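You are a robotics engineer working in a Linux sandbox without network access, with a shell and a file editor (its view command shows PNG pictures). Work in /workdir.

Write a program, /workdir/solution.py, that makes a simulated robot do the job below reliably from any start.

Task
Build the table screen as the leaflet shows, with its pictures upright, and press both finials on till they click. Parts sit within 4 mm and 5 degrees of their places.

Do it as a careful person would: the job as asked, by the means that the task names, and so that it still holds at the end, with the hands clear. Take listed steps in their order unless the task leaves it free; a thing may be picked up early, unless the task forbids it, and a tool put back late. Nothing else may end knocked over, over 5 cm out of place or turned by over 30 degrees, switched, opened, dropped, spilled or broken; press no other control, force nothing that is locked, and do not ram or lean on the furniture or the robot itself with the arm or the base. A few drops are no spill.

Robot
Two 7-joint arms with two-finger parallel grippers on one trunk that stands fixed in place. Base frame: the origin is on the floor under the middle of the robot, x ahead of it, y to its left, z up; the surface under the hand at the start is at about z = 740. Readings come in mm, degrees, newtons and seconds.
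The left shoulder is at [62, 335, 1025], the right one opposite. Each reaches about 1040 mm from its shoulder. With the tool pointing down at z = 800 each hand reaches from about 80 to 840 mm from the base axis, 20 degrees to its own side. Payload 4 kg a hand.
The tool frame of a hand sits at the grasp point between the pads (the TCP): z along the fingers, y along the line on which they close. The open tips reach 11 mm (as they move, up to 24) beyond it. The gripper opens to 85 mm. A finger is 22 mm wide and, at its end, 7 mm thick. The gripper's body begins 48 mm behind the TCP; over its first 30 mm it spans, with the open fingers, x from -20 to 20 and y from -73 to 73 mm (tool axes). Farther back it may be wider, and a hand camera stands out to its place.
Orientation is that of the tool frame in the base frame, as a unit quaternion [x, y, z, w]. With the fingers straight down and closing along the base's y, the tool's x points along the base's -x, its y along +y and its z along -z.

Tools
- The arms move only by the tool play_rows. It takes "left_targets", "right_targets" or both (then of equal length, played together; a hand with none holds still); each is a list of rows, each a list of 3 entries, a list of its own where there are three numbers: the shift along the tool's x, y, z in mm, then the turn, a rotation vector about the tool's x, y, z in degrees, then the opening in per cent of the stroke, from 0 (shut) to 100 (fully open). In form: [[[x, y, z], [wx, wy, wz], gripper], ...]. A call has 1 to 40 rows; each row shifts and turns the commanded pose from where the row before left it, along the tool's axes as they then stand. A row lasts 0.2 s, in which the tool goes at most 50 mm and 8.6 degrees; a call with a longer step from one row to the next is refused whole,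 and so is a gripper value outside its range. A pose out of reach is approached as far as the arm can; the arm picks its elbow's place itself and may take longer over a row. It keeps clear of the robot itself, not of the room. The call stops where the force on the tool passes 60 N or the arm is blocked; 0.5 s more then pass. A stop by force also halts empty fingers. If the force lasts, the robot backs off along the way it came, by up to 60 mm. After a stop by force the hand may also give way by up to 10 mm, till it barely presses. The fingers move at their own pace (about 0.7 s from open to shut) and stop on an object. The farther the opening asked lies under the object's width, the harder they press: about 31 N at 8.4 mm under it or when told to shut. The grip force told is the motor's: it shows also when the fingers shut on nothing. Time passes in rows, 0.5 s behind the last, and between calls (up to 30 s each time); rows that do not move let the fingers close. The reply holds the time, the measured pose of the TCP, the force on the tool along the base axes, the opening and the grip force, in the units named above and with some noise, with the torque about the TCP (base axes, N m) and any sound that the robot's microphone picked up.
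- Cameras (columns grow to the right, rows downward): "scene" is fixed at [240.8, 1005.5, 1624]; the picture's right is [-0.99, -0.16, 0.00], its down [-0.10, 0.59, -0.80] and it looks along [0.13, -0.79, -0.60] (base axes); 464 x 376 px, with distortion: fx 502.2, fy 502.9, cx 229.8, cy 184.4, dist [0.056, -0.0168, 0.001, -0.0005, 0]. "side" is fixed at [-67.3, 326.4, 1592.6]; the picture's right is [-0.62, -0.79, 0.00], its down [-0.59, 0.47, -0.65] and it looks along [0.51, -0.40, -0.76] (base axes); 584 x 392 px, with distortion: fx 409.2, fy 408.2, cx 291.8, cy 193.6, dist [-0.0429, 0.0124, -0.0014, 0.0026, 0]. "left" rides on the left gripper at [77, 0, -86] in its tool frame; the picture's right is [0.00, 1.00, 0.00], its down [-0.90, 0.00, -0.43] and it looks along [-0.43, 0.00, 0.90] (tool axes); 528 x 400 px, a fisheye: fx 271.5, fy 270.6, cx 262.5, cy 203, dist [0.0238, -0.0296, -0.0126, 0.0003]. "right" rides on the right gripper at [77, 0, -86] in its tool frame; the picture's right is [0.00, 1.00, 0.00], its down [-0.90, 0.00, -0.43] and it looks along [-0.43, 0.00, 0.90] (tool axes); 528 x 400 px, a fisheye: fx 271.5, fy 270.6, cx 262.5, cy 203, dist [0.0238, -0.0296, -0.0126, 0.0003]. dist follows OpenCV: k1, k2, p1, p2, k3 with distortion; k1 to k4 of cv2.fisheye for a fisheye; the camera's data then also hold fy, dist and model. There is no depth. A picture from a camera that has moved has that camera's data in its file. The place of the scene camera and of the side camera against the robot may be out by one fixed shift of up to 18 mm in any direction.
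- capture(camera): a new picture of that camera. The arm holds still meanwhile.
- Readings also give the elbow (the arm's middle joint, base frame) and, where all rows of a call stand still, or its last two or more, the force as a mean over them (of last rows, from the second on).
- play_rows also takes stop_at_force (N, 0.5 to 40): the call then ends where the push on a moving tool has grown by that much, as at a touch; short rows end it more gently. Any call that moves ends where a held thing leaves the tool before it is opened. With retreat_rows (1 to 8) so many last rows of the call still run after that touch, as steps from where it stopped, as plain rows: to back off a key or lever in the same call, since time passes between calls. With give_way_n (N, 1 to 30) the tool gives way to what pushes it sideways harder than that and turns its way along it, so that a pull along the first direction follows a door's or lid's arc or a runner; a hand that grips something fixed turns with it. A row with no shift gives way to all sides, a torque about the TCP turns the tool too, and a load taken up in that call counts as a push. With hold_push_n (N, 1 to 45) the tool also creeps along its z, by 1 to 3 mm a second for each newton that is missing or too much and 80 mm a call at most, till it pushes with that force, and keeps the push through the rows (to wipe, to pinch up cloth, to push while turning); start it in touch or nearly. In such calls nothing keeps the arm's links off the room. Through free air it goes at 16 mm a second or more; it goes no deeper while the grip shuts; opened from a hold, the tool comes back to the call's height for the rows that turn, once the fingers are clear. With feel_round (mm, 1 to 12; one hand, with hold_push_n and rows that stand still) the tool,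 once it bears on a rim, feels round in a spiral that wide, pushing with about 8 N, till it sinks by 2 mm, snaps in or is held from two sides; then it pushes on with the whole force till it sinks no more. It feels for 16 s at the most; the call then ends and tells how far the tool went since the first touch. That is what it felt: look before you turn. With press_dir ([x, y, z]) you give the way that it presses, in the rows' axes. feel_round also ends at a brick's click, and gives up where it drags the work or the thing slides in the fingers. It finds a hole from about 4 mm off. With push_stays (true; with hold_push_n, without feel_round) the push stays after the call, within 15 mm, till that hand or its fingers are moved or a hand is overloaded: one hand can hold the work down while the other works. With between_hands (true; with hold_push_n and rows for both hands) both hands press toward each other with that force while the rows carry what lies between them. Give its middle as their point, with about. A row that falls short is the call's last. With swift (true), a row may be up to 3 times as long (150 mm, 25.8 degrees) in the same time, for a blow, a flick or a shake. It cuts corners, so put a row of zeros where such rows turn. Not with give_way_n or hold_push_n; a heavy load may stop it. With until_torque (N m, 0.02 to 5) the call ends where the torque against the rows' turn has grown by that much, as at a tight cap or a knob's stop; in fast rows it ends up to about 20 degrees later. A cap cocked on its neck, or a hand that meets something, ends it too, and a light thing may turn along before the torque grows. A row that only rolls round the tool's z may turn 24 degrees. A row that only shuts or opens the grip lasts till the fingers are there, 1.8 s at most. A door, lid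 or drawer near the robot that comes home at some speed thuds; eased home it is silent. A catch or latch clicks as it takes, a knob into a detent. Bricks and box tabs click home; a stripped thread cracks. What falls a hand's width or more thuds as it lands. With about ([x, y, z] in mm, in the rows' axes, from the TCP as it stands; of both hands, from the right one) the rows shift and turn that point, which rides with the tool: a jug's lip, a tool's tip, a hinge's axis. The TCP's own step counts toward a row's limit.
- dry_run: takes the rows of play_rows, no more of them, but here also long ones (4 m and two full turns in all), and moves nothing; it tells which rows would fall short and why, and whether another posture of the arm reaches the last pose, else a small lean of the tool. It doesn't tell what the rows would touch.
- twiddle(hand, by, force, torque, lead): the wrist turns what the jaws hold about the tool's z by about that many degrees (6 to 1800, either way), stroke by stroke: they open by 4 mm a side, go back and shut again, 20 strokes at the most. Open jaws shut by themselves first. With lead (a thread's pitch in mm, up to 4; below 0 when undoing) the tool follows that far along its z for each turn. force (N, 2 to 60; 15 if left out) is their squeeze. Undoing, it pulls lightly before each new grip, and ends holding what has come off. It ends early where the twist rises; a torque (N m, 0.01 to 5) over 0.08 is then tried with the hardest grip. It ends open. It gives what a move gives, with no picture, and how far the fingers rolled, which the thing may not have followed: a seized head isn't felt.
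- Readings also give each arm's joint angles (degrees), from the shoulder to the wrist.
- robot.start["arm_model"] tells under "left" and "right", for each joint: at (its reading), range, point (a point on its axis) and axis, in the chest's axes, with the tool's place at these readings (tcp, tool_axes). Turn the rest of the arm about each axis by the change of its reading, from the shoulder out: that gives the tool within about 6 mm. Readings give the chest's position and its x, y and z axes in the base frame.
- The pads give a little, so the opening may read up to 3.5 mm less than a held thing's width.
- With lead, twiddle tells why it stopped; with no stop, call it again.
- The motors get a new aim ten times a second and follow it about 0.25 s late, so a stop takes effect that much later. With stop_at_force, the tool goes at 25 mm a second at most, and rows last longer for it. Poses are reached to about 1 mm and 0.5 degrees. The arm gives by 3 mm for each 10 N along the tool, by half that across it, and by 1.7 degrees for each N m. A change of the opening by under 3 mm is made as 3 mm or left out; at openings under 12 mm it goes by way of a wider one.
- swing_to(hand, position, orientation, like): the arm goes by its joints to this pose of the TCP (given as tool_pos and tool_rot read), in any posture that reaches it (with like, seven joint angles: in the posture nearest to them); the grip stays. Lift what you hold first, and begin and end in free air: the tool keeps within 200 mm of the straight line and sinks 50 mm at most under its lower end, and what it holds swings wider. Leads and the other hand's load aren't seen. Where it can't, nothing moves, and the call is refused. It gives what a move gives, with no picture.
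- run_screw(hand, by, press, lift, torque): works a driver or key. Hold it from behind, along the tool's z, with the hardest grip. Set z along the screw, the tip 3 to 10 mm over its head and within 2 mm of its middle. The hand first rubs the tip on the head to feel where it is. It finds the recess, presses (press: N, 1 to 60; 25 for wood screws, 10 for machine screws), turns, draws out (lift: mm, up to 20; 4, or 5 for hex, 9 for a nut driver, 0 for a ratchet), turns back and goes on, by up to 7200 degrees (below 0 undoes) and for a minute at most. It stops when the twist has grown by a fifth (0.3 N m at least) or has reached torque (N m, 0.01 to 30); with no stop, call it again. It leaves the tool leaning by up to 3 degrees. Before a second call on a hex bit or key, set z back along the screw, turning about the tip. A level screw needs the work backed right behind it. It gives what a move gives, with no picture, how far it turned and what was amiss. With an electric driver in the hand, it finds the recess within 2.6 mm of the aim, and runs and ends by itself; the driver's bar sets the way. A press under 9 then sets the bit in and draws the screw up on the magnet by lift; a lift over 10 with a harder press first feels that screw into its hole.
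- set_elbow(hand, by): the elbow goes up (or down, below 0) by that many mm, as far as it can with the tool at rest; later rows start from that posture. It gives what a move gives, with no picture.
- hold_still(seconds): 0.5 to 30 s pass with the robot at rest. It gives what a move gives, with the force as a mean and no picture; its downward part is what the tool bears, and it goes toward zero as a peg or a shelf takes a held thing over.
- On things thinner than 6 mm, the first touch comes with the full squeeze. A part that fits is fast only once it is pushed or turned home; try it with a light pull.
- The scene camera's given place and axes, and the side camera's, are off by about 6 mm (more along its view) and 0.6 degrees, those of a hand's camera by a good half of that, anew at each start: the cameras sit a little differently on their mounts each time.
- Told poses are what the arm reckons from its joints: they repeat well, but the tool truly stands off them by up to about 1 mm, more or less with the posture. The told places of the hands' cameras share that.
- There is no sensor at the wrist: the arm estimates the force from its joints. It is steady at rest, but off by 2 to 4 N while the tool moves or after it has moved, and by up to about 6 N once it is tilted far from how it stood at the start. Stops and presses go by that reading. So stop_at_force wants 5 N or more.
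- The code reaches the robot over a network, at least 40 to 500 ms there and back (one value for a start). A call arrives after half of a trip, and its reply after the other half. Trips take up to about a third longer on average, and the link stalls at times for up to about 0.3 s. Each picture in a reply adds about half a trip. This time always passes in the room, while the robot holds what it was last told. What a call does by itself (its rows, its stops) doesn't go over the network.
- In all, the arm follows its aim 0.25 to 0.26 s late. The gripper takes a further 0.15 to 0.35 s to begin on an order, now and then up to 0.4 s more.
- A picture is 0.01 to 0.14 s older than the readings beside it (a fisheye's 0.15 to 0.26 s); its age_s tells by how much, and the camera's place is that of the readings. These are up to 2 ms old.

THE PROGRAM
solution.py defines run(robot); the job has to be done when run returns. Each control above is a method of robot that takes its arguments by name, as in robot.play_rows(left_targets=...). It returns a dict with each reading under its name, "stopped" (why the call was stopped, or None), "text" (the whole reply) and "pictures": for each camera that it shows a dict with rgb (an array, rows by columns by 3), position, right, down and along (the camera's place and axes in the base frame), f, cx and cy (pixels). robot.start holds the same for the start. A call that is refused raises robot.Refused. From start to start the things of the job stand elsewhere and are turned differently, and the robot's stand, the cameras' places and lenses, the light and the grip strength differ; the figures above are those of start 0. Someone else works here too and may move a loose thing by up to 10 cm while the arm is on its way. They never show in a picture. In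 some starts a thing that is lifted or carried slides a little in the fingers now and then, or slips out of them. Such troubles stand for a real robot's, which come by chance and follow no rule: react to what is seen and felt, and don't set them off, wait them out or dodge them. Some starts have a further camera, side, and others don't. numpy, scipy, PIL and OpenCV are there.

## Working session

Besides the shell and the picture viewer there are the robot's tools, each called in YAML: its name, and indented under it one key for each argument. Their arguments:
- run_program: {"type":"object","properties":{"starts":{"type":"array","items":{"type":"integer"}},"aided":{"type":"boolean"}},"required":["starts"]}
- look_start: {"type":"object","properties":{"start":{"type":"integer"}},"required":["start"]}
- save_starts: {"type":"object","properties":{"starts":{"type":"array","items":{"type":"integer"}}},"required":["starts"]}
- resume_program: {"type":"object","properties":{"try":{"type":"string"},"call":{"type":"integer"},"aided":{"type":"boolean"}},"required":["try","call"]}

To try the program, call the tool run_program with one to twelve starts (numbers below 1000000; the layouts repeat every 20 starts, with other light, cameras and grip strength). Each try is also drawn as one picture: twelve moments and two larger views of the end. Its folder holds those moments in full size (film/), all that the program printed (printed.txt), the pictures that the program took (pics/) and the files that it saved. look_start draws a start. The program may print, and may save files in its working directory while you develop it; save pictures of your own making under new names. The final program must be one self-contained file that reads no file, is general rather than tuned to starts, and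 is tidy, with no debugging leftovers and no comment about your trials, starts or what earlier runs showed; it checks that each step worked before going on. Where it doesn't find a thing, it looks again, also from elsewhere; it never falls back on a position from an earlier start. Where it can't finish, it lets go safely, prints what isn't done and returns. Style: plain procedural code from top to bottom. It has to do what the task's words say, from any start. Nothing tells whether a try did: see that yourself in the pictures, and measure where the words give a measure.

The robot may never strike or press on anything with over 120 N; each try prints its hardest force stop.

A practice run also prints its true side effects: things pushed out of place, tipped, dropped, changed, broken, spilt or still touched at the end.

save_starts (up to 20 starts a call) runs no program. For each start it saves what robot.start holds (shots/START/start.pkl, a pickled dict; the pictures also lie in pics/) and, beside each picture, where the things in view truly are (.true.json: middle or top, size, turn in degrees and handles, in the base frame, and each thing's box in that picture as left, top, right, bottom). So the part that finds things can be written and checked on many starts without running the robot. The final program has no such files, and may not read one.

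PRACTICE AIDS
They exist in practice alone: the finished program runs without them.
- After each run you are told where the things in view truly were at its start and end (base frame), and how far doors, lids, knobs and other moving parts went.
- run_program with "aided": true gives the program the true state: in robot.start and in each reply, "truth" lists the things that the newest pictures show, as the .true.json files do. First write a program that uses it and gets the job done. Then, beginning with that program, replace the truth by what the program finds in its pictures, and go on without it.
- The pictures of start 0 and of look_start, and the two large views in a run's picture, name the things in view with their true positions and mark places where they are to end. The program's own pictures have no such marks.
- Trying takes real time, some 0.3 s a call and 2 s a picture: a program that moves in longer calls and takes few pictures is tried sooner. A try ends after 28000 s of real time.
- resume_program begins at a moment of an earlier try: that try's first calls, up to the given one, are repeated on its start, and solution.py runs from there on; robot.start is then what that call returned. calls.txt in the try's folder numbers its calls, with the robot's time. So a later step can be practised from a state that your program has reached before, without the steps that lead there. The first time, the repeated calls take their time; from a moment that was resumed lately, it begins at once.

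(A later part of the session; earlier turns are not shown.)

```bash
cd /workdir && cat src/e_grasping.py src/c_motion.py
```

```text
# ---------------------------------------------------------------- taking hold

X, Y, Z = np.eye(3)
LEANS = (0, 8, -8, 16, -16, 30, -30)
WIDE_LEANS = (0, 15, -15, 30, -30)
# Places to hold each part: a point in it, the line on which the fingers close, the ways they may come from,
# the width there, how far the fingertips pass the point, and how the hand may lean about the closing line.
HOLDS = {
    "brace": [((-6, 0, 36), Y, [-Z], 10, (12,), LEANS + (60, -60, 90)), ((-3, 0, 32), X, [Y, -Y], 30, (3,), (0,))],
    "post": [((0, 0, 146), line, [-Z], 20, (14,), LEANS) for line in (X, Y)]
    + [((0, 0, z), line, [way, -way], 20, (7, 4), WIDE_LEANS) for z in (100, 60) for line, way in ((X, Y), (Y, X))],
    "narrow panel": [((0, 0, 34), Y, [-Z], 6, (5,), LEANS)] + [((x, 0, 20), Z, [Y, -Y], 40, (1.5,), (0,)) for x in (45, -45)],
    "middle rail": [((x, 0, 7), Y, [-Z], 16.5, (4.5, 2.5), LEANS) for x in (0, 15, -15, 35, -35, 55, -55)]
    + [((x, 0, 7), Z, [Y, -Y], 14, (6,), (0,)) for x in (48, -48)],
    "plum panel": [((x, 0, 90), Y, [-Z], 6, (14,), LEANS) for x in (0, 45, -45)],
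    "top rail": [((x, 0, 6), Y, [-Z], 22, (3.5, 1.5), LEANS) for x in (0, 25, -25, 55, -55)]
    + [((x, 0, 6), Z, [Y, -Y], 12, (7, 3), WIDE_LEANS[:3]) for x in (64, -64, 85, -85)],
    "finial": [((0, 0, z), Y, [X], 18, (7, 5), WIDE_LEANS) for z in (14.5, 18, 12.5)] + [((0, 0, 12), Y, [-Z], 18, (9,), (0,))],
}
# A finial that lies against something is pinched lengthwise or askew, only to be laid down where there is room.
ROUGH_HOLDS = {"finial": [(14.5 * Z + aside * np.cross(X, line), line, [X], 30, (7, 5), (0,))
                          for aside in (0, 4, -4, 7, -7)
                          for line in [carry(turn(x=angle), Z) for angle in (0, 15, -15, 30, -30, 45, -45, 60, -60)]]}
STAND_OFF = 65.0


@lru_cache(maxsize=None)
def grasps(kind):
    """All the ways to hold a part, the best first: the tool's pose in the part, and the width held."""
    found = []
    for rank, (point, closing, ways, width, bites, leans) in enumerate(HOLDS[kind] + ROUGH_HOLDS.get(kind, [])):
        for way, lean, bite, side in product(ways, leans, bites, SIDES):
            along = carry(turn(*closing * lean), way)
            pose = frame(point + along * (bite - tip_reach(width)), along, side * closing)
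            if clearance(hand_at(pose, width + 12), [thing(kind, np.eye(4))]) > 2:
                cost = 3 * rank + (leans.index(lean) + 1) // 2 + bites.index(bite) + 0.5 * (pose[2, 0] < -0.5)
                found.append({"cost": cost, "pose": pose, "width": width, "point": np.array(point, float),
                              "rough": rank >= len(HOLDS[kind])})
    return sorted(found, key=lambda grasp: grasp["cost"])


def present_grasp(hand):
    return {"pose": inverse(arms[hand]["grip"]), "width": arms[hand]["width"], "rough": False}


def grasp_pose(item, grasp):
    """The tool's pose for a grasp of a part as it lies, with the fingers closing on a level line."""
    pose = item["pose"] @ grasp["pose"]
    point, closing = carry(item["pose"], grasp["point"]), pose[:3, 1]
    if abs(closing[2]) > 0.4:
        return pose
    levelling = turn(*np.degrees(np.cross(closing, unit(closing * [1, 1, 0]))))
    return shift(*point) @ levelling @ shift(*-point) @ pose


def way_in(pose):
    return [pose @ shift(z=-back) for back in (0, 12, 25, 45, STAND_OFF)]


def room_to_take(hand, item, grasp):
    """The opening with which the hand can get at a part in this way and how awkward that is, or None."""
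    pose, others = grasp_pose(item, grasp), things_about(item)
    if pose[2, 2] > -0.5 or clearance(hand_at(pose, grasp["width"]), others) < 0.8:
        return None
    for spare in (16, 10, 6):
        if all(clearance(hand_at(one, grasp["width"] + spare), others) > 1.2 for one in way_in(pose)):
            effort = strain(hand, [way_in(pose)[-1], pose, shift(z=STAND_OFF) @ pose], others)
            return (grasp["width"] + spare, effort + (16 - spare) / 4) if effort < np.inf else None
    return None


def around(item, margin):
    return [(value - margin, value + margin) for value in middle_of(item)[:2]]


def end_for_end(item):
    """The change of pose that turns a part over about its own middle."""
    middle = item["shape"]["middle"]
    return shift(*middle) @ turn(x=180) @ shift(*-middle)


def look_closely(robot, hand, item):
    """Finds a loose part anew from where the hand is. Tells how far it is from where it was supposed to be."""
    views, kind, supposed = look(robot, hand), item["kind"], item["pose"]
    scene[:] = things_about(item)
    found = best_match(kind, views, [supposed])
    if not found or found["share"] < SURE_MATCH or kind in ("finial", "middle rail"):
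        guesses = [supposed] + search(kind, views, around(item, 30 if found and kind == "finial" else 160), 5)
        guesses += [pose @ end_for_end(item) for pose in guesses[:3] if kind == "finial" and pose[2, 2] < 0.5]
        found = best_match(kind, views, guesses)
    scene.append(item)
    if not found:
        raise Trouble(f"the {kind} is no longer where it was")
    item["pose"] = likest(found, supposed) if kind != "finial" else found["pose"]
    return gap(*(pose @ shift(*item["shape"]["middle"]) for pose in (supposed, item["pose"])))


def let_go(robot, hand, opening=None):
    """Opens a little and draws back along the fingers."""
    arm = arms[hand]
    arm["held"] = None
    set_opening(robot, hand, opening or min(85.0, arm["width"] + 12))
    move(robot, hand, aimed(hand) @ shift(z=-STAND_OFF), 10)


def close_on(robot, hand, item, grasp, pose):
    """Goes in, shuts the fingers and checks the width that they hold."""
    arm, opening = arms[hand], arms[hand]["opening"]
    try:
        go(robot, hand, pose @ shift(z=-20), 8, stop_at_force=10)
        go(robot, hand, pose, 3, stop_at_force=8)
        set_opening(robot, hand, 0)
        if not -(14 if grasp["rough"] else 3.5) < arm["width"] - grasp["width"] < 2.5:
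            raise Trouble(f"the {hand} hand holds {arm['width']:.0f} mm, which is not the {item['kind']}")
    except Trouble:
        let_go(robot, hand, opening)
        raise
    arm["held"], arm["grip"] = item, inverse(grasp["pose"])


def pick_up(robot, item, choose):
    """Takes a part with the hand and the grasp that choose() gives, chosen anew if it lies otherwise than thought."""
    for _ in range(5):
        hand, grasp, opening = choose()
        pose = grasp_pose(item, grasp)
        set_opening(robot, hand, opening)
        reach(robot, hand, way_in(pose)[-1], [pose, shift(z=STAND_OFF) @ pose])
        distance, angle = look_closely(robot, hand, item)
        if distance > 15 and item["kind"] not in ("finial", "top rail", "middle rail"):
            raise Trouble(f"the {item['kind']} has been moved")
        room = distance < 8 and angle < 15 and room_to_take(hand, item, grasp)
        if room:
            pose = grasp_pose(item, grasp)
            if room[0] < opening:
                set_opening(robot, hand, room[0])
            go(robot, hand, pose @ shift(z=10 - STAND_OFF), 10)
            close_on(robot, hand, item, grasp, pose)
            if move(robot, hand, shift(z=40) @ pose, 5, stop_at_force=20)["stopped"]:
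                let_go(robot, hand)
                raise Trouble(f"the {item['kind']} does not come free")
            return hand, grasp
    raise Trouble(f"the {item['kind']} could not be made out")


def places_to_lay(hand):
    """Poses, the nearest first, in which the hand, pointing down, rests its part on a level spot with room around."""
    arm, others = arms[hand], things_about(arms[hand]["held"])
    spots = grid(np.arange(400, 660, 40), np.arange(-480, 500, 40), TABLE).reshape(-1, 3)
    for spot in spots[np.argsort(np.linalg.norm(spots - where(hand)[:3, 3], axis=1))]:
        for yaw in (0, 90, 180, -90):
            tool = tool_at(*spot, heading(-where(hand)[:3, 0]) + yaw)
            corners = carry(tool @ arm["grip"], arm["held"]["shape"]["points"][::4])
            ground = (corners[:, None] + grid((-30, 0, 30), (-30, 0, 30), 0).reshape(-1, 3)).reshape(-1, 3)
            ground[:, 2], eye = TABLE, spot + 1e5 * UP
            heights = eye[2] - cast(eye, unit(ground - eye), others)[0]
            pose = shift(z=heights.max() + 0.3 - corners[:, 2].min()) @ tool
            if np.ptp(heights) < 1 and heights.max() < TABLE + BOARD + 1 and clearance(
                    hand_at(pose, arm["width"] + 12), others) > 0.5 and reachable(hand, way_in(pose)[::-4], others):
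                yield pose


def lay_down(robot, hand, suits):
    """Lays the held part down, if possible at a place that suits."""
    item, grip = arms[hand]["held"], arms[hand]["grip"]
    held_at = item["pose"]
    places = list(islice(places_to_lay(hand), 40))
    if not places:
        raise Trouble(f"there is no room to lay the {item['kind']} down")
    for pose in places + places[:1]:
        item["pose"] = pose @ grip
        if suits():
            break
    item["pose"] = held_at
    reach(robot, hand, shift(z=45) @ pose, [pose])
    move(robot, hand, pose, 3, stop_at_force=8)
    let_go(robot, hand)

# ---------------------------------------------------------------- the arms

DOWN = turn(y=180)
arms = {}
scene = []
sounds = []


class Trouble(Exception):
    """A step did not work out; it may be tried again."""


def tool_at(x, y, z, yaw=0.0, lean=0.0):
    """A tool that points down, turned by yaw, then leant towards its camera's side."""
    return shift(x, y, z) @ turn(z=yaw) @ turn(y=lean) @ DOWN


def wrist_at(tool):
    return tool[:3, 3] - 310 * tool[:3, 2]


def set_up_arms(start):
    chest = shift(*start["chest position"])
    chest[:3, :3] = np.array(start["chest axes"]).T
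    for hand in HANDS:
        model = start["arm_model"][hand]
        tool = shift(*model["tcp"])
        tool[:3, :3] = np.array(model["tool_axes"]).T
        arms[hand] = {"zero": np.array(model["at"]), "range": np.array(model["range"]), "tool": chest @ tool,
                      "points": carry(chest, np.array(model["point"])),
                      "axes": unit(np.array(model["axis"]) @ chest[:3, :3].T),
                      "opening": 85.0, "held": None, "grip": None, "lens": np.eye(4), "bias": np.zeros(3)}
    take_readings(start)
    for hand, arm in arms.items():
        arm["aim"] = arm["pose"]
        view = make_view(start["pictures"][hand], hand, arm["pose"], arm["width"])
        arm["fingers"] = inverse(view["told"]) @ arm["pose"]


def take_readings(reply):
    for hand, arm in arms.items():
        arm["pose"] = shift(*reply[hand + "_tool_pos"])
        arm["pose"][:3, :3] = Rotation.from_quat(reply[hand + "_tool_rot"]).as_matrix()
        arm["joints"] = np.array(reply[hand + "_joint angles"])
        arm["width"] = float(np.clip(reply[hand + "_gripper_width"], 0, 86))
        arm["force"] = np.array(reply[hand + "_ft_force"])
    return reply


def where(hand):
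    """The pose of the hand as its camera sees the world."""
    return shift(*-arms[hand]["bias"]) @ arms[hand]["pose"]


def aimed(hand):
    return shift(*-arms[hand]["bias"]) @ arms[hand]["aim"]


def forward(hand, joints):
    """The tool's pose at these joint angles, and a point on and the direction of each joint's axis."""
    arm = arms[hand]
    rotation, offset, points, axes = np.eye(3), np.zeros(3), [], []
    for point, axis, angle in zip(arm["points"], arm["axes"], np.radians(joints - arm["zero"])):
        points.append(rotation @ point + offset)
        axes.append(rotation @ axis)
        rotation = rotation @ cv2.Rodrigues(axis * angle)[0]
        offset = points[-1] - rotation @ point
    tool = shift(*offset)
    tool[:3, :3] = rotation
    return tool @ arm["tool"], np.array(points), np.array(axes)


def solve(hand, pose, joints):
    """Joint angles for a pose near the given ones, with the third joint as it is; None if there are none."""
    joints, free = np.array(joints, float), [0, 1, 3, 4, 5, 6]
    for _ in range(25):
        tool, points, axes = forward(hand, joints)
        spin = Rotation.from_matrix(pose[:3, :3] @ tool[:3, :3].T).as_rotvec()
        error = np.r_[wrist_at(pose) - wrist_at(tool), 100 * spin]
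        if np.linalg.norm(error) < 0.5:
            return (joints + 180) % 360 - 180
        slopes = np.c_[np.cross(axes, wrist_at(tool) - points), 100 * axes][free].T
        change = np.degrees(np.linalg.solve(slopes.T @ slopes + 20 * np.eye(6), slopes.T @ error))
        joints[free] += change * min(1.0, 40 / abs(change).max())
    return None


def limbs(hand, joints):
    _, points, axes = forward(hand, joints)
    return [thing("upper arm", frame(points[1], points[3] - points[1], axes[3])),
            thing("forearm", frame(points[3], points[5] - points[3], axes[3]))]


def comfortable(hand, joints, others, margin=7.0):
    """Clear of the joints' stops, of singular postures and of others, with the elbow high."""
    if joints is None:
        return False
    limits = arms[hand]["range"]
    if (joints < limits[:, 0] + margin).any() or (joints > limits[:, 1] - margin).any() or min(
            joints[3] - 10, abs(joints[5])) < margin:
        return False
    upper, fore = limbs(hand, joints)
    rise = upper["pose"][:3, 2]
    return rise[2] > 0.15 and rise[0] > -0.15 and min(clearance(upper, others), clearance(fore, others)) > 8 + margin


def postures(hand, poses, others):
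    """Comfortable joint angles for the first of some poses from which the rest can be reached as well."""
    arm = arms[hand]
    wrist = wrist_at(poses[0]) - arm["points"][1]
    if not 245 < np.linalg.norm(wrist) < 725 or any(
            np.linalg.norm((wrist_at(pose) - arms[OTHER[hand]]["points"][1])[:2]) < 270 for pose in poses):
        return
    for swivel in (0, -25, 25, -50, 50, -75, 75):
        seed = np.array([heading(wrist) * arm["axes"][0, 2], 30, swivel, 90, 0, 60, 0])
        joints = solve(hand, poses[0], seed)
        if joints is None:
            continue
        flipped = (joints + [0, 0, 0, 0, 180, -2 * joints[5], 180] + 180) % 360 - 180
        for choice in sorted((joints, flipped), key=lambda angles: abs(angles[4])):
            if abs(choice[4]) < 135 and comfortable(hand, choice, others) and all(
                    comfortable(hand, later, others) and abs(later - choice).max() < 70
                    for later in (solve(hand, pose, choice) for pose in poses[1:])):
                yield choice


def strain(hand, poses, others):
    """How awkward it is for the arm to go through these poses; infinite if it cannot."""
    joints = next(postures(hand, poses, others), None)
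    crossing = max(0, -SIDE[hand] * wrist_at(poses[0])[1] - 100)
    return np.inf if joints is None else abs(joints[2]) / 25 + max(0, abs(joints[4]) - 80) / 8 + crossing / 60


def reachable(hand, poses, others):
    return strain(hand, poses, others) < np.inf


def hand_at(pose, width):
    return {"kind": "hand", "shape": hand_shape(round(width)), "pose": pose}


def things_about(*without):
    return [item for item in scene if not among(item, without)]


def arm_parts(hand):
    return limbs(hand, arms[hand]["joints"]) + [hand_at(where(hand), arms[hand]["width"])]


def obstacles(hand):
    """What this hand may run into: the things about, and the other arm with its load."""
    return things_about(arms[hand]["held"]) + arm_parts(OTHER[hand])


def clearance(item, others):
    """The least distance between an item and others; the other hand and the leaflet count as nearer."""
    least, middle = 45.0, middle_of(item)
    for other in others:
        if np.linalg.norm(middle_of(other) - middle) < other["shape"]["radius"] + item["shape"]["radius"] + least:
            caution = 10 if other["kind"] in ("hand", "leaflet") else 0
            least = distance_between(other, item, least + caution) - caution
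    return least


def clearance_along(hand, poses, others):
    """The least distance of the hand, with its load, from others at any of these poses."""
    arm, least = arms[hand], 60.0
    for pose in poses:
        least = min(least, clearance(hand_at(pose, arm["width"]), others))
        if arm["held"]:
            least = min(least, clearance(dict(arm["held"], pose=pose @ arm["grip"]), others))
        if least < -5:
            break
    return least


def line(first, second, count):
    """Poses from after the first one up to the second."""
    step = step_between(first, second)
    return [first @ nudge(step * (i + 1) / count) for i in range(count)]


def after_move(hand, reply):
    arm = arms[hand]
    take_readings(reply)
    sounds.extend(line for line in reply["text"].splitlines() if line.startswith("heard"))
    distance, angle = gap(arm["aim"], arm["pose"])
    if reply["stopped"] or distance > 4 or angle > 2:
        arm["aim"] = arm["pose"]
    item = arm["held"]
    if item:
        item["pose"] = where(hand) @ arm["grip"]
        if arm["width"] < 1.5:
            arm["held"], scene[:] = None, things_about(item)
            raise Trouble(f"the {item['kind']} slipped out of the {hand} hand")
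    return reply


def move(robot, hand, goal, pace=30.0, **options):
    """Goes straight to a pose, by at most pace mm a row. Gives the last reply."""
    arm = arms[hand]
    goal = shift(*arm["bias"]) @ goal
    distance, angle = gap(arm["aim"], goal)
    poses = [arm["aim"]] + line(arm["aim"], goal, int(max(distance / pace, angle / 6)) + 1)
    steps = [step_between(a, b).tolist() for a, b in zip(poses, poses[1:])]
    rows = [[step[:3], step[3:], min(100.0, arm["opening"] / 0.85)] for step in steps]
    for first in range(0, len(rows), 40):
        arm["aim"] = poses[min(first + 40, len(rows))]
        reply = after_move(hand, robot.play_rows(**{hand + "_targets": rows[first:first + 40]}, **options))
        if reply["stopped"]:
            break
    return reply


def go(robot, hand, goal, pace=30.0, **options):
    """A straight move that has to arrive."""
    if max(gap(aimed(hand), goal)) < 0.05:
        return
    reply = move(robot, hand, goal, pace, **options)
    if not reply["stopped"] and 3 < gap(where(hand), goal)[0] < 30:
        reply = move(robot, hand, goal, 3, **options)
    if gap(where(hand), goal)[0] > 5:
        raise Trouble(f"the {hand} hand did not arrive: {reply['stopped'] or 'out of reach'}")


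def set_opening(robot, hand, opening):
    arms[hand]["opening"] = opening
    row = [[0, 0, 0], [0, 0, 0], min(100.0, opening / 0.85)]
    return after_move(hand, robot.play_rows(**{hand + "_targets": [row]}))


def joint_path(first, second):
    return np.linspace(first, second, int(abs(second - first).max() / 5) + 3)


def swing(robot, hand, first, second, goal):
    """Goes by the joints, in two halves if the tool would stray far from the straight line."""
    arm, steps = arms[hand], joint_path(first, second)
    points = np.array([forward(hand, joints)[0][:3, 3] for joints in steps])
    straight = np.linspace(points[0], points[-1], 20)
    if np.linalg.norm(points[:, None] - straight, axis=2).min(1).max() > 150 or points[:, 2].min() < straight[:, 2].min() - 30:
        halfway = (first + second) / 2
        swing(robot, hand, first, halfway, forward(hand, halfway)[0])
        swing(robot, hand, halfway, second, goal)
        return
    goal = shift(*arm["bias"]) @ goal
    reply = robot.swing_to(hand=hand, position=goal[:3, 3].tolist(), like=second.tolist(),
                           orientation=Rotation.from_matrix(goal[:3, :3]).as_quat().tolist())
    arm["aim"] = goal
    after_move(hand, reply)
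    if gap(arm["pose"], goal)[0] > 8:
        raise Trouble(f"the {hand} arm's swing ended early: {reply['stopped']}")


def swing_is_clear(hand, first, second, others):
    steps = joint_path(first, second)[1:-1]
    steps = steps[np.argsort(np.arange(len(steps)) % 5, kind="stable")]
    return all(clearance_along(hand, [forward(hand, joints)[0]], others) > 18
               and all(clearance(limb, others) > 8 for limb in limbs(hand, joints)) for joints in steps)


def slide(hand, joints, first, second, others, margin):
    """The joint angles after a straight move between two poses, or None if the way is not free."""
    poses, limits = line(first, second, int(gap(first, second)[0] / 25) + 1), arms[hand]["range"]
    for pose in poses:
        before, joints = joints, solve(hand, pose, joints)
        if joints is None or abs(joints - before).max() > 40 or (joints < limits[:, 0] + 2).any() or (
                joints > limits[:, 1] - 2).any():
            return None
    return joints if clearance_along(hand, poses, others) >= margin else None


def climb(hand, pose, joints, heights, others, margin):
    """The pose and the joint angles at each height; they stay as they are where the way up ends."""
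    free = True
    for height in heights:
        higher = shift(z=height - pose[2, 3]) @ pose
        if free and height > pose[2, 3]:
            angles = slide(hand, joints, pose, higher, others, margin)
            free = angles is not None
            pose, joints = (higher, angles) if free else (pose, joints)
        yield pose, joints


def ways_to(hand, goal, then):
    """Clear ways to a pose, one for each final posture that suits the poses to follow: back along the
    fingers if need be, up no higher than needed, a swing, down."""
    arm, others = arms[hand], obstacles(hand)
    margins = [min(15, clearance_along(hand, [pose], others) - 2) for pose in (aimed(hand), goal)]
    if margins[1] < 0 or clearance_along(hand, [goal, *(() if arms[OTHER[hand]]["held"] else then)], arm_parts(OTHER[hand])) < 15:
        return
    ends = sorted(postures(hand, [goal, *then], others),
                  key=lambda joints: abs(joints - arm["joints"]).sum() + 1.5 * abs(joints[2]) + abs(joints[4]))[:4]
    for back, end in product((0, 60, 120), ends):
        start = aimed(hand) @ shift(z=-back)
        joints = slide(hand, arm["joints"], aimed(hand), start, others, margins[0]) if back else arm["joints"]
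        heights = np.arange(min(start[2, 3], goal[2, 3]), 1250, 35) if joints is not None else []
        for (top, first), (above, second) in zip(climb(hand, start, joints, heights, others, margins[0]),
                                                 climb(hand, goal, end, heights, others, margins[1])):
            if comfortable(hand, second, others, 3) and swing_is_clear(hand, first, second, others):
                yield start, top, first, second, above
                break


def travel(robot, hand, goal, then=()):
    """Goes to a pose if there is a clear way. Tells whether it went."""
    for refusals in range(3):
        way = next(islice(ways_to(hand, goal, then), refusals, None), None)
        if way is None:
            break
        start, top, first, second, above = way
        go(robot, hand, start)
        go(robot, hand, top)
        try:
            swing(robot, hand, first, second, above)
        except robot.Refused:
            continue
        go(robot, hand, goal)
        return True
    return False


def park(robot, hand, wanted=()):
    """Takes the hand up to its own side, away from the poses that the other one wants."""
    for x, y, z in ((430, 480, 1100), (400, 350, 1100), (300, 380, 1050), (330, 620, 1100), (520, 330, 1180), (500, 200, 1180)):
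        for yaw in (100, 180, 0):
            pose = tool_at(x, SIDE[hand] * y, z, SIDE[hand] * yaw)
            if clearance_along(hand, [pose], [hand_at(one, 85) for one in wanted]) > 40 and (
                    max(gap(aimed(hand), pose)) < 3 or travel(robot, hand, pose)):
                return
    raise Trouble(f"the {hand} hand has no clear way out")


def reach(robot, hand, goal, then=()):
    """Travels to a pose; if need be the other hand makes way, and this one goes by way of its own side."""
    if travel(robot, hand, goal, then):
        return
    park(robot, OTHER[hand], [goal, *then])
    if travel(robot, hand, goal, then):
        return
    park(robot, hand)
    if not travel(robot, hand, goal, then):
        raise Trouble(f"the {hand} hand has no clear way")


def look(robot, *hands):
    """A view from each of these hands, once the arms are at rest."""
    reply = robot.hold_still(seconds=0.5)
    for hand in HANDS:
        after_move(hand, reply)
    views = []
    for hand in hands:
        arm = arms[hand]
        view = make_view(robot.capture(camera=hand)["pictures"][hand], hand, arm["pose"], arm["width"])
        view["reading"] = arm["pose"]
        views.append(corrected(view))
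        arm["bias"] = arm["pose"][:3, 3] - view["gripper"]["pose"][:3, 3]
    return views


def corrected(view):
    view["pose"] = view["told"] @ arms[view["hand"]]["lens"]
    view["gripper"]["pose"] = view["pose"] @ arms[view["hand"]]["fingers"]
    return view
```

```bash
cd /workdir && cat src/b_vision.py src/d_finding.py; cat tools/rec.py
```

```text
# ---------------------------------------------------------------- pictures

# Usual brightness, redness and yellowness of each stuff, in units of how much these vary.
LOOKS = np.array([[0, 0, 0], [-2.2, 4.5, 0], [0, 0, 0], [-0.8, -2.0, 4.0], [-5.5, 1.0, -1.5], [-1.7, 0, -1.8],
                  [-2.2, -3.5, -2.5], [0.3, 0, -1.8], [-4.5, 0, -2.0]])


def make_view(picture, hand, tool, width):
    axes = Rotation.from_matrix(np.array([picture["right"], picture["down"], picture["along"]]).T)
    told = shift(*picture["position"])
    told[:3, :3] = axes.as_matrix()
    rgb = np.asarray(picture["rgb"], np.float32)
    red, green, blue = np.log(cv2.GaussianBlur(rgb, (0, 0), 0.8) + 10).transpose(2, 0, 1)
    looks = np.dstack([(red + green + blue) / 3 / 0.4, (red - green - 0.6 * (green - blue)) / 0.1,
                       (green - blue) / 0.13])
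    return {"hand": hand, "told": told, "pose": told, "rgb": rgb, "light": 255 * (rgb / 255) ** 2.2, "looks": looks, "width": width,
            "gripper": {"kind": "hand", "shape": hand_shape(round(width)), "pose": tool},
            "focus": np.array([picture["f"], picture["fy"]]), "centre": np.array([picture["cx"], picture["cy"]]),
            "lens": np.array(picture["dist"])}


def to_pixels(view, points):
    """Pixels of points given in the camera's own axes."""
    across = np.hypot(points[..., 0], points[..., 1]) + 1e-9
    angle = np.minimum(np.arctan2(across, points[..., 2]), 1.25)
    bent = angle * np.polyval(np.r_[view["lens"][::-1], 1.0], angle ** 2)
    return points[..., :2] * (bent / across)[..., None] * view["focus"] + view["centre"]


def to_rays(view, pixels):
    angles = np.linspace(0, 1.25, 50)
    flat = (pixels - view["centre"]) / view["focus"]
    bent = angles * np.polyval(np.r_[view["lens"][::-1], 1.0], angles ** 2)
    angle = np.interp(np.linalg.norm(flat, axis=1), bent, angles)
    return np.c_[unit(flat) * np.sin(angle)[:, None], np.cos(angle)] @ view["pose"][:3, :3].T


def project(view, points):
    return to_pixels(view, carry(inverse(view["pose"]), points))


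def in_picture(view, pixels):
    size = np.array(view["rgb"].shape[1::-1])
    return ((pixels > 4) & (pixels < size - 5)).all(-1) & (
        np.linalg.norm((pixels - view["centre"]) / view["focus"], axis=-1) < 0.93)


def sample(image, pixels):
    pixels = pixels.astype(np.float32)
    return cv2.remap(image, pixels[..., 0], pixels[..., 1], cv2.INTER_CUBIC, borderMode=cv2.BORDER_REPLICATE)


def outline(view, item, others):
    """The item's edge points that should show in this view, and the change of looks across each."""
    form, eye = item["shape"], view["pose"][:3, 3]
    points = carry(item["pose"], form["points"])
    rays, far = unit(points - eye), np.linalg.norm(points - eye, axis=1)
    sideways = np.cross(rays, form["tangents"] @ item["pose"][:3, :3].T)
    chosen = np.flatnonzero((np.linalg.norm(sideways, axis=1) > 0.25) & in_picture(view, project(view, points)))
    rays, far, sideways = rays[chosen], far[chosen], unit(sideways[chosen])
    items = [item] + [one for one in others + [view["gripper"]] if one is not item and "view" not in item]
    offsets = np.array([-2.0, -0.25, 0.25, 2.0])[:, None, None] / view["focus"][0]
    distance, stuff, owner = (a.reshape(4, -1) for a in cast(eye, unit(rays + offsets * sideways).reshape(-1, 3), items))
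    good = ((owner[1:3] == 0) & (abs(distance[1:3] - far) < 4)).any(0) & (distance[1:3] > far - 4).all(0)
    good &= (stuff[0] == stuff[1]) & (stuff[2] == stuff[3]) & ~((stuff == ROBOT) & (owner != 0)).any(0)
    change = LOOKS[stuff[2]] - LOOKS[stuff[1]]
    good &= np.linalg.norm(change, axis=1) > 1
    chosen = chosen[good]
    return {"points": form["points"][chosen], "sideways": sideways[good] @ item["pose"][:3, :3],
            "change": unit(change[good])}


def find_edges(view, edges, seen_as, reach):
    """Looks across each edge point for the expected change. Gives pixels, normals and which were found."""
    points = carry(seen_as, edges["points"])
    pixels = to_pixels(view, points)
    normals = unit(to_pixels(view, points + 0.2 * edges["sideways"] @ seen_as[:3, :3].T) - pixels)
    tangents = normals[:, ::-1] * [1, -1]
    steps = np.arange(-reach - 4, reach + 4.01, 0.5)
    lines = pixels[:, None] + steps[None, :, None] * normals[:, None]
    looks, rgb = (sum(sample(image, lines + side * tangents[:, None]) for side in (-1, 0, 1)) / 3
                  for image in (view["looks"], view["light"]))
    level = np.einsum("nsc,nc->ns", looks, edges["change"])
    rise = level[:, 10:-6] - level[:, 6:-10]
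    best = (np.minimum(rise, 2.5 + 0.15 * rise) * (1 - 0.35 * (steps[8:-8] / (reach + 1)) ** 2)).argmax(1)
    rows = np.arange(len(best))
    found = rise[rows, best] > 0.55
    best = best + 8
    contrast = unit(rgb[rows, best + 4] - rgb[rows, best - 4])
    level = np.einsum("nsc,nc->ns", rgb, contrast)
    window = best[:, None] + np.arange(-4, 5)
    slope = level[rows[:, None], window + 2] - level[rows[:, None], window - 2]
    peak = slope[:, 1:-1].argmax(1) + 1
    before, top, after = (slope[rows, peak + k] for k in (-1, 0, 1))
    fraction = np.clip(0.5 * (after - before) / np.maximum(2 * top - before - after, 1e-3), -0.5, 0.5)
    offset = steps[best] + 0.5 * (peak - 4 + fraction)
    return pixels + offset[:, None] * normals, normals, found, offset


def adjust(pairs, seen_as, spread, reaches, start=None):
    """Finds the numbers for which the edges of all (view, outline) pairs meet those in the pictures.

    seen_as(numbers) gives each pair's pose in its camera; spread tells how far each number may be from zero.
    Also gives, for each pair, how many edge points are met and how many there are."""
    numbers = np.zeros(len(spread)) if start is None else start.copy()
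    used = [i for i, (_, edges) in enumerate(pairs) if len(edges["points"])]
    for reach in reaches:
        poses = np.array(seen_as(numbers))
        slopes = np.array([np.array(seen_as(numbers + 1e-3 * e)) - poses for e in np.eye(len(spread))]) / 1e-3
        matrix, errors = [np.zeros((0, len(spread)))], [np.zeros(0)]
        for i in used:
            view, edges = pairs[i]
            _, normals, found, offset = find_edges(view, edges, poses[i], reach)
            points = carry(poses[i], edges["points"])
            pixels = to_pixels(view, points)
            pull = np.stack([((to_pixels(view, points + 0.01 * e) - pixels) * normals).sum(1) / 0.01
                             for e in np.eye(3)], axis=1)
            lever = pull[:, :, None] * np.c_[edges["points"], np.ones(len(points))][:, None, :]
            matrix.append((lever.reshape(-1, 12) @ slopes[:, i, :3].reshape(-1, 12).T)[found])
            errors.append(offset[found])
        matrix, errors = np.vstack(matrix), np.concatenate(errors)
        change = np.zeros(len(spread))
        for scale in np.maximum(reach * np.array([0.8, 0.5, 0.3, 0.25]), 0.5):
            weights = 1 / (1 + ((errors - matrix @ change) / scale) ** 2) / max(1.0, scale) ** 2
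            change = np.linalg.solve((matrix.T * weights) @ matrix + np.diag(1 / spread ** 2),
                                     (matrix.T * weights) @ errors - numbers / spread ** 2)
        numbers = numbers + change
    poses, tally = seen_as(numbers), np.zeros((len(pairs), 2))
    for i in used:
        _, _, found, offset = find_edges(*pairs[i], poses[i], 2)
        tally[i] = (found * np.clip(2 - abs(offset) / 0.7, 0, 1)).sum(), len(found)
    return numbers, tally


def fit(views, items, others, freedoms, rounds=((9, 6, 4), (3, 2, 2))):
    """Moves items and cameras till the items' edges meet the pictures; gives the share met for each item.

    A freedom is (members, pivot, spread): the members move together about the pivot's axes, or each about
    its own if there is none. An item with a view of its own is looked for in that view alone."""
    members = views + items
    first = [member["pose"] for member in members]
    moves = [[k for k, freedom in enumerate(freedoms) if among(member, freedom[0])] for member in members]
    pivots = [None if pivot is None else (pivot, inverse(pivot)) for _, pivot, _ in freedoms]
    spread = np.maximum(np.concatenate([freedom[2] for freedom in freedoms]), 1e-3)
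    links = [(v, len(views) + i) for v, view in enumerate(views) for i, item in enumerate(items)
             if item.get("view", view) is view]

    def poses_for(numbers):
        steps, poses = [nudge(step) for step in numbers.reshape(-1, 6)], []
        for pose, chosen in zip(first, moves):
            for k in chosen:
                pose = pose @ steps[k] if pivots[k] is None else pivots[k][0] @ steps[k] @ pivots[k][1] @ pose
            poses.append(pose)
        return np.array(poses)

    def seen_as(numbers):
        poses = poses_for(numbers)
        return inverse(poses[[v for v, _ in links]]) @ poses[[i for _, i in links]]

    numbers, present = None, [item for item in items if "view" not in item]
    present += [other for other in others if not among(other, items)]
    for reaches in rounds:
        pairs = [(members[v], outline(members[v], members[i], present)) for v, i in links]
        numbers, tally = adjust(pairs, seen_as, spread, reaches, numbers)
        for member, pose in zip(members, poses_for(numbers)):
            member["pose"] = pose
    owners = np.array([i for _, i in links]) - len(views)
    return [tally[owners == i, 0].sum() / (tally[owners == i, 1].sum() + 8) for i in range(len(items))]


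# ---------------------------------------------------------------- finding things

MAIN_STUFF = {"post board": FELT, "panel board": FELT, "leaflet": PAPER, "finial": BRASS,
              "narrow panel": ENAMEL, "plum panel": ENAMEL}
WHOLE_TABLE = (190, 900), (-720, 720)
BACK_OF_TABLE = (480, 1100), (-600, 600)
ON_TABLE = np.array([8, 8, 0, 0, 0, 5.0])
MATCH = 0.42
SURE_MATCH = 0.55


def grid(xs, ys, height):
    x, y = np.meshgrid(xs, ys)
    return np.dstack([x, y, np.full(x.shape, float(height))])


def learn_table_looks(view):
    pixels = project(view, grid(np.arange(350, 650, 8), np.arange(-450, 550, 8), TABLE))
    looks = sample(view["looks"], pixels)[in_picture(view, pixels) & (pixels[..., 1] < 235)]
    low, high = np.percentile(looks[:, 2], [55, 90])
    arms[view["hand"]]["table looks"] = np.median(looks[(looks[:, 2] > low) & (looks[:, 2] < high)], axis=0)


def likeness(view, stuff):
    """For each pixel, from 0 to 1, how much it looks like this stuff."""
    _, red, yellow = (view["looks"] - arms[view["hand"]]["table looks"]).transpose(2, 0, 1)
    bright = view["looks"][..., 0] - np.percentile(view["looks"][:235, :, 0], 60)
    grey = np.minimum(-0.8 * yellow - 0.2, 2.5 - 1.5 * abs(red))
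    level = {WOOD: red - 0.9, BRASS: (yellow - 0.7 * red - 1.7) / 1.5, FELT: np.minimum(grey, -1.2 * bright - 0.3),
             PAPER: np.minimum(grey, bright + 2), ENAMEL: np.maximum(-red - 0.9, -yellow - 3.5)}[stuff]
    return np.clip(level, 0, 1).astype(np.float32)


def find_wall(view):
    """The wall begins where the table's colour ends on the right."""
    ys = np.arange(-900, -380, 4)
    pixels = project(view, grid(np.arange(400, 600, 10), ys, TABLE))
    seen = in_picture(view, pixels).all(1)
    ys, yellow = ys[seen], np.median(sample(view["looks"], pixels)[seen, :, 2], axis=1)
    rise = yellow[6:] - yellow[:-6]
    return thing("wall", shift(0, ys[rise.argmax() + 3 if rise.max() > 0.6 else 0], TABLE))


def unhidden(view, items):
    """The pixels in which neither the gripper nor one of the items shows."""
    rows, columns = view["rgb"].shape[:2]
    pixels = grid(np.arange(1.5, columns, 4), np.arange(1.5, rows, 4), 0)[..., :2]
    owner = cast(view["pose"][:3, 3], to_rays(view, pixels.reshape(-1, 2)), items + [view["gripper"]])[2]
    free = cv2.erode((owner < 0).reshape(pixels.shape[:2]).astype(np.float32), np.ones((2, 2)))
    return cv2.resize(free, (columns, rows))


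def top_view(kind, rest, cell):
    """Points over and around a resting thing, with weights: above zero where its main stuff should show."""
    form = SHAPES[kind]
    pose = shift(*-carry(rest, form["middle"])[:2], -carry(rest, form["corners"])[:, 2].min()) @ rest
    span = np.arange(-form["radius"] - 4 * cell, form["radius"] + 4 * cell, cell / 2)
    points, eye = grid(span, span, 0), 1e5 * UP
    distance, stuff, _ = (a.reshape(points.shape[:2]) for a in cast(eye, unit(points.reshape(-1, 3) - eye), [thing(kind, pose)]))
    inside = np.isin(stuff, [ENAMEL, BRASS] if kind.endswith("panel") else [MAIN_STUFF.get(kind, WOOD), DARK])
    away, nearest = distance_transform_edt(~inside, return_indices=True)
    points[..., 2] = (eye[2] - distance)[tuple(nearest)]
    inside &= points[..., 2] < 110
    around = (away > 1) & (away < 6) & (points[..., 2] < 110)
    return pose, points[inside | around], (inside / inside.sum() - 0.7 * around / around.sum())[inside | around]


def search(kind, views, area, count):
    """The poses in which a resting thing of this kind would best explain colours that nothing known explains."""
    cell = np.clip(SHAPES[kind]["radius"] / 28, 2, 10)
    xs, ys = (np.arange(*limits, cell) for limits in (BACK_OF_TABLE if kind == "leaflet" else area))
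    known = [item for item in scene if item["kind"] not in ("table", *(RACKS if kind not in RACKS else ()))]
    images = [(view, likeness(view, MAIN_STUFF.get(kind, WOOD)), unhidden(view, known)) for view in views]

    @lru_cache(maxsize=None)
    def evidence(level):
        points, total, weight = grid(xs, ys, TABLE + BOARD / 2 + level * 2.5 * cell), 0.0, 0.1
        for view, like, free in images:
            pixels = project(view, points)
            trust = sample(free, pixels) * in_picture(view, pixels) * (
                400 / np.linalg.norm(points - view["pose"][:3, 3], axis=-1)) ** 2
            total, weight = total + trust * sample(like, pixels), weight + trust
        return (total / weight).astype(np.float32)

    peaks = []
    for rest in RESTS.get(kind, [turn()]):
        pose, points, weights = top_view(kind, rest, cell)
        levels, half = np.round(points[:, 2] / (2.5 * cell)), int(np.linalg.norm(points[:, :2], axis=1).max() / cell) + 1
        for yaw in range(0, 360, 20 if kind == "finial" else 5):
            columns, rows = (np.round(carry(turn(z=yaw), points)[:, :2] / cell).astype(int) + half).T
            score = 0.0
            for level in np.unique(levels):
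                kernel = np.zeros((2 * half + 1,) * 2, np.float32)
                np.add.at(kernel, (rows, columns), weights * (levels == level))
                score = score + cv2.filter2D(evidence(level), -1, kernel, borderType=cv2.BORDER_CONSTANT)
            row, column = np.unravel_index(score.argmax(), score.shape)
            peaks.append((score.max(), shift(xs[column], ys[row], TABLE) @ turn(z=yaw) @ pose))
    peaks.sort(key=lambda peak: -peak[0])
    chosen = []
    for score, pose in peaks:
        item = thing(kind, pose)
        if score > max(0.15, 0.6 * peaks[0][0]) and len(chosen) < count and all(
                np.any(np.array(gap(likest(item, other), other)) > (30, 25)) for other in chosen):
            chosen.append(pose)
    return [laid_down(kind, pose) for pose in chosen]


def laid_down(kind, pose):
    """A pose on the table, or on a board if the thing's middle is over one."""
    middle = np.r_[carry(pose, SHAPES[kind]["middle"])[:2], TABLE + 1]
    on_board = kind in RESTS and any(distance_to(item, middle) < 0 for item in scene if item["kind"] in RACKS)
    return shift(z=BOARD * on_board) @ pose


def looseness(item):
    """A pivot in the item's middle and how far the item may be from its supposed pose."""
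    pivot = item["pose"] @ shift(*item["shape"]["middle"])
    if item["kind"] not in RESTS:
        return pivot, ON_TABLE
    return pivot, np.array([3, 3, 3, 8, 8, 0] if item["kind"] == "finial" else [4, 4, 4, 3, 6, 6.0])


def nearest_views(views, point, count=5):
    seeing = [view for view in views if in_picture(view, project(view, point))]
    return sorted(seeing, key=lambda view: np.linalg.norm(view["pose"][:3, 3] - point))[:count]


def best_match(kind, views, guesses, riders=()):
    """Fits a thing, with the parts that ride on it, from each guess. Gives the best, or None if it is poor."""
    best, best_share = None, MATCH if kind in RESTS or kind == "base" else 0.25
    for pose in guesses:
        item = thing(kind, pose)
        items = [item] + [thing(part, pose @ seat) for part, seat in riders]
        near = nearest_views(views, middle_of(item))
        if near:
            shares = fit(near, items, scene, [(items, *looseness(item))])
            item["share"] = (shares[0] + np.mean(shares[1:] or shares)) / 2
            if kind == "middle rail" and abs(item["pose"][2, 2]) < 0.7:
                item["share"] -= 0.08
            if item["share"] > best_share and not any(
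                    distance_to(other, middle_of(item)) < 0 for other in scene if other["kind"] in RESTS):
                best, best_share = item, item["share"]
    return best


def calibrate(views):
    """Finds how each camera truly sits on its hand, from the fingertips and from things seen from several sides."""
    marks = [item for item in scene if item["kind"] in ("base", *RACKS)]
    tips = [{"shape": fingertip_shape(view["width"]), "pose": view["gripper"]["pose"], "view": view} for view in views]
    freedoms = [([item], None, ON_TABLE + [0, 0, 1, 0, 0, 0]) for item in marks]
    freedoms += [([view], None, [0.4, 0.4, 0.4, 0.04, 0.04, 0.04]) for view in views]
    for hand in HANDS:
        freedoms += [([view for view in views if view["hand"] == hand], None, [4, 4, 4, 0.5, 0.5, 0.5])]
        freedoms += [([tip for tip in tips if tip["view"]["hand"] == hand], None, [0.2, 0.2, 0.2, 0, 0, 0])]
    freedoms += [([tip], None, [0.2, 0.2, 0.2, 0, 0, 0]) for tip in tips]
    fit(views, marks + tips, scene, freedoms, ((14, 9, 6, 4), (4, 3, 2), (2, 2)))
    for hand, arm in arms.items():
        own = [tip for tip in tips if tip["view"]["hand"] == hand]
        arm["lens"] = nudge(np.mean([step_between(tip["view"]["told"], tip["view"]["pose"]) for tip in own], axis=0))
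        arm["fingers"] = nudge(np.mean([step_between(tip["view"]["pose"], tip["pose"]) for tip in own], axis=0))
    for view in views:
        corrected(view)
    for item in marks:
        item["pose"][2, 3] = TABLE


def of_kind(kind):
    return [item for item in scene if item["kind"] == kind]


def the_base():
    return of_kind("base")[0]


def holder():
    return next((hand for hand in HANDS if arms[hand]["held"]), None)


def seated():
    return [item for item in scene if "seat" in item]


def find_base(views, area):
    """Finds the base anew, with the parts that are on it. Tells whether it could."""
    old, parts = the_base(), seated()
    before = scene[:]
    scene[:] = things_about(old, *parts)
    guesses = [likest(thing("base", pose), old["pose"]) for pose in search("base", views, area, 2)]
    found = best_match("base", views, [old["pose"]] + guesses + [pose @ turn(z=180) for pose in guesses if parts],
                       [(part["kind"], part["seat"]) for part in parts])
    scene[:] = before
    if found:
        old["pose"] = found["pose"]
        for part in parts:
            part["pose"] = old["pose"] @ part["seat"]
    return found is not None


def find_loose(kind, views, guesses, count):
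    """Adds up to so many loose parts of a kind to the scene: first where they are supposed to be, then anywhere."""
    for pose in guesses:
        item = best_match(kind, views, [pose]) if count else None
        if item and item["share"] > SURE_MATCH:
            scene.append(item)
            count -= 1
    for _ in range(count):
        item = best_match(kind, views, guesses + search(kind, views, WHOLE_TABLE, 5))
        if item:
            scene.append(item)


def survey(robot, lean=0):
    """Looks the table over with the free hands and finds all things anew; with a part in hand, the base alone."""
    wall, views = of_kind("wall")[0], []
    for hand in HANDS:
        if where(hand)[2, 3] < 1030 or arms[hand]["held"]:
            park(robot, hand)
    unseen = thing("unseen things", shift(z=TABLE))
    scene.append(unseen)
    try:
        for hand, side in SIDE.items():
            if arms[hand]["held"]:
                continue
            set_opening(robot, hand, 85.0)
            for x, y, yaw in ((470, 130, 0), (470, 430, 0), (520, 110, 180), (520, 420, 180)):
                y = max(side * y, wall["pose"][1, 3] + 170)
                poses = [tool_at(x + lean, y, 1060, yaw + side * (lean + extra)) for extra in (0, 25, 50)]
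                reach(robot, hand, next((pose for pose in poses if reachable(hand, [pose], scene)), poses[0]))
                views += look(robot, hand)
    finally:
        scene[:] = things_about(unseen)
    if holder() is None:
        recognise(views)
    elif not find_base(views, WHOLE_TABLE):
        raise Trouble("the base is not to be seen")


def recognise(views):
    old = scene[:]
    first_time = not of_kind("base")
    scene[:] = [item for item in old if item["kind"] in ("table", "wall", "mast", "base") or "seat" in item]
    if first_time:
        scene.extend(thing("base", pose) for pose in search("base", views, WHOLE_TABLE, 1))
        calibrate(views)
    if not of_kind("base") or not find_base(views, WHOLE_TABLE):
        scene[:] = old
        raise Trouble("the base is not to be seen")
    slots = []
    for kind in ("leaflet", *RACKS):
        riders = [rider for rider in RACKS.get(kind, ()) if any(
            item["kind"] == rider[0] and "seat" not in item for item in old) or first_time]
        guesses = [item["pose"] for item in old if item["kind"] == kind] + search(kind, views, WHOLE_TABLE, 5)
        item = best_match(kind, views, guesses, riders)
        if item:
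            scene.append(item)
            slots += [(part, item["pose"] @ slot) for part, slot in riders]
    if first_time:
        calibrate(views)
    slots += [(item["kind"], item["pose"]) for item in old if item["kind"] in RESTS and "seat" not in item]
    slots += [(kind, the_base()["pose"] @ seat) for kind, seat in SEATS[len(seated()):][:not first_time]]
    for kind in ("post", "plum panel", "narrow panel", "brace", "top rail", "middle rail", "finial"):
        count = sum(part == kind for part, _ in SEATS) - len(of_kind(kind))
        find_loose(kind, views, [pose for part, pose in slots if part == kind], count)


# ---- practice only: record every reply
import pickle as _pk, time as _tm, traceback as _tb, zlib as _zl, base64 as _b64, copy as _cp
_run = run
_NAME = {'base':'screen base','brace':'carved brace','post':'grooved post','plum panel':'plum blossom panel','finial':'brass finial','leaflet':'screen leaflet'}
class _Rec:
    def __init__(s, r): s._r = r; s.start = r.start; s.Refused = r.Refused; s.log = [('start', {}, r.start)]; s.snaps = []; s.truth = []; s.t = 0
    def __getattr__(s, n):
        def f(**k):
            try: o = getattr(s._r, n)(**k)
            except s.Refused as e: s.log.append((n, k, ('refused', str(e)))); _say('REFUSED', n, e); raise
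            s.log.append((n, k, o)); s.t = o.get('time_s', s.t)
            if n == 'capture': s.truth = (o.get('truth') or []) + (s.truth if s.log[-2][0] == 'capture' else [])
            heard = [l for l in o['text'].split('\n') if not l.startswith(('time_s', 'left', 'right', 'chest')) and l.strip()] if n != 'capture' else []
            if o.get('stopped') or heard: _say('stop:', o.get('stopped'), heard, [o.get(h + '_ft_force') for h in HANDS])
            return o
        return f
def _say(*a):
    with open('notes.txt', 'a') as f: print(f'[{len(_R.log) - 1} t{_R.t:.0f}]', *a, file=f)
def _state():
    sc = [{k: v for k, v in i.items() if k != 'shape'} for i in scene]
    ar = {h: dict(a, held=next((n for n, i in enumerate(scene) if i is a['held']), None)) for h, a in arms.items()}
    return _cp.deepcopy((sc, ar))
def _restore(st):
    scene[:] = [dict(i, shape=SHAPES[i['kind']]) for i in st[0]]
    for h, a in st[1].items(): arms[h] = dict(a, held=None if a['held'] is None else scene[a['held']])
def _err(it):
    c = [t for t in _R.truth if t['name'] == _NAME.get(it['kind'], it['kind'])]
    if not c: return ''
    p = middle_of(it); t = min(c, key=lambda t: np.linalg.norm(p - t['centre']))
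    ax = it['pose'][:3, 2] if it['kind'] == 'finial' else it['pose'][:3, 0]
    per = 180 if it['kind'] in ALIKE and it['kind'] != 'finial' else 360
    off = 90 if it['kind'] in ('leaflet', 'post board', 'panel board', 'brace') else 0
    return f"E{np.round(p - t['centre'], 1)} y{(heading(ax) - t['yaw'] - off + per / 2) % per - per / 2:.1f} t{np.degrees(np.arccos(min(1, it['pose'][2, 2]))):.1f}/{t['tilt']}"
def _wrap(name, after=None):
    f = globals().get(name)
    if f is None: return
    def g(robot, *a, **k):
        idx = lambda x: ('item', next((n for n, i in enumerate(scene) if i is x), None)) if isinstance(x, dict) and 'shape' in x else None if callable(x) else x
        _R.snaps.append((name, len(_R.log) - 1, [idx(x) for x in a], _state()))
        old = [x['pose'] if isinstance(x, dict) and 'shape' in x else None for x in a]
        try: r = f(robot, *a, **k)
        except Trouble as e: _say(name, 'TROUBLE', e); raise
        if after: after(r, old, *a)
        return r
    globals()[name] = g
def _after_item(tag):
    def after(r, old, hand, item, *a):
        _say(tag, hand[0], item['kind'], np.round(r if r is not None else 0, 2), round(item.get('share', 0), 2), 'd', np.round(step_between(old[1] @ shift(*item['shape']['middle']), item['pose'] @ shift(*item['shape']['middle'])), 1), _err(item), '| base', _err(the_base()) if tag == 'meas' else '')
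    return after
_wrap('measure', _after_item('meas')); _wrap('look_closely', _after_item('close')); _wrap('fit_part'); _wrap('hand_over', lambda r, *a: _say('HAND OVER', r)); _wrap('lay_down', lambda *a: _say('LAID DOWN')); _wrap('seat_part'); _wrap('close_on', lambda r, o, h, i, g, *a: _say('grip', h[0], i['kind'], arms[h]['width'], 'cost', g['cost']))
_wrap('survey', lambda *a: _say('survey', [(i['kind'][:8], round(i.get('share', 0), 2)) for i in scene[3:]]))
def run(robot):
    global _R
    np.set_printoptions(precision=2, suppress=True, linewidth=250, legacy='1.25')
    r = _R = _Rec(robot); t = _tm.time()
    try:
        if '_RESUME' in globals():
            _restore(_pk.loads(_b64.b64decode(_RESUME))); take_readings(r.hold_still(seconds=0.5)); build(r)
        else: _run(r)
    except Exception: _tb.print_exc(limit=-3)
    finally:
        for e in r.log:
            if isinstance(e[2], dict) and e[0] != 'start':
                for p in e[2].get('pictures', {}).values(): p['rgb'] = None
        _pk.dump(r.log, open('log.pkl', 'wb')); _pk.dump(r.snaps, open('snaps.pkl', 'wb')); print('real', round(_tm.time() - t), 'cpu', round(_tm.process_time()), 'sim', r.t)
```

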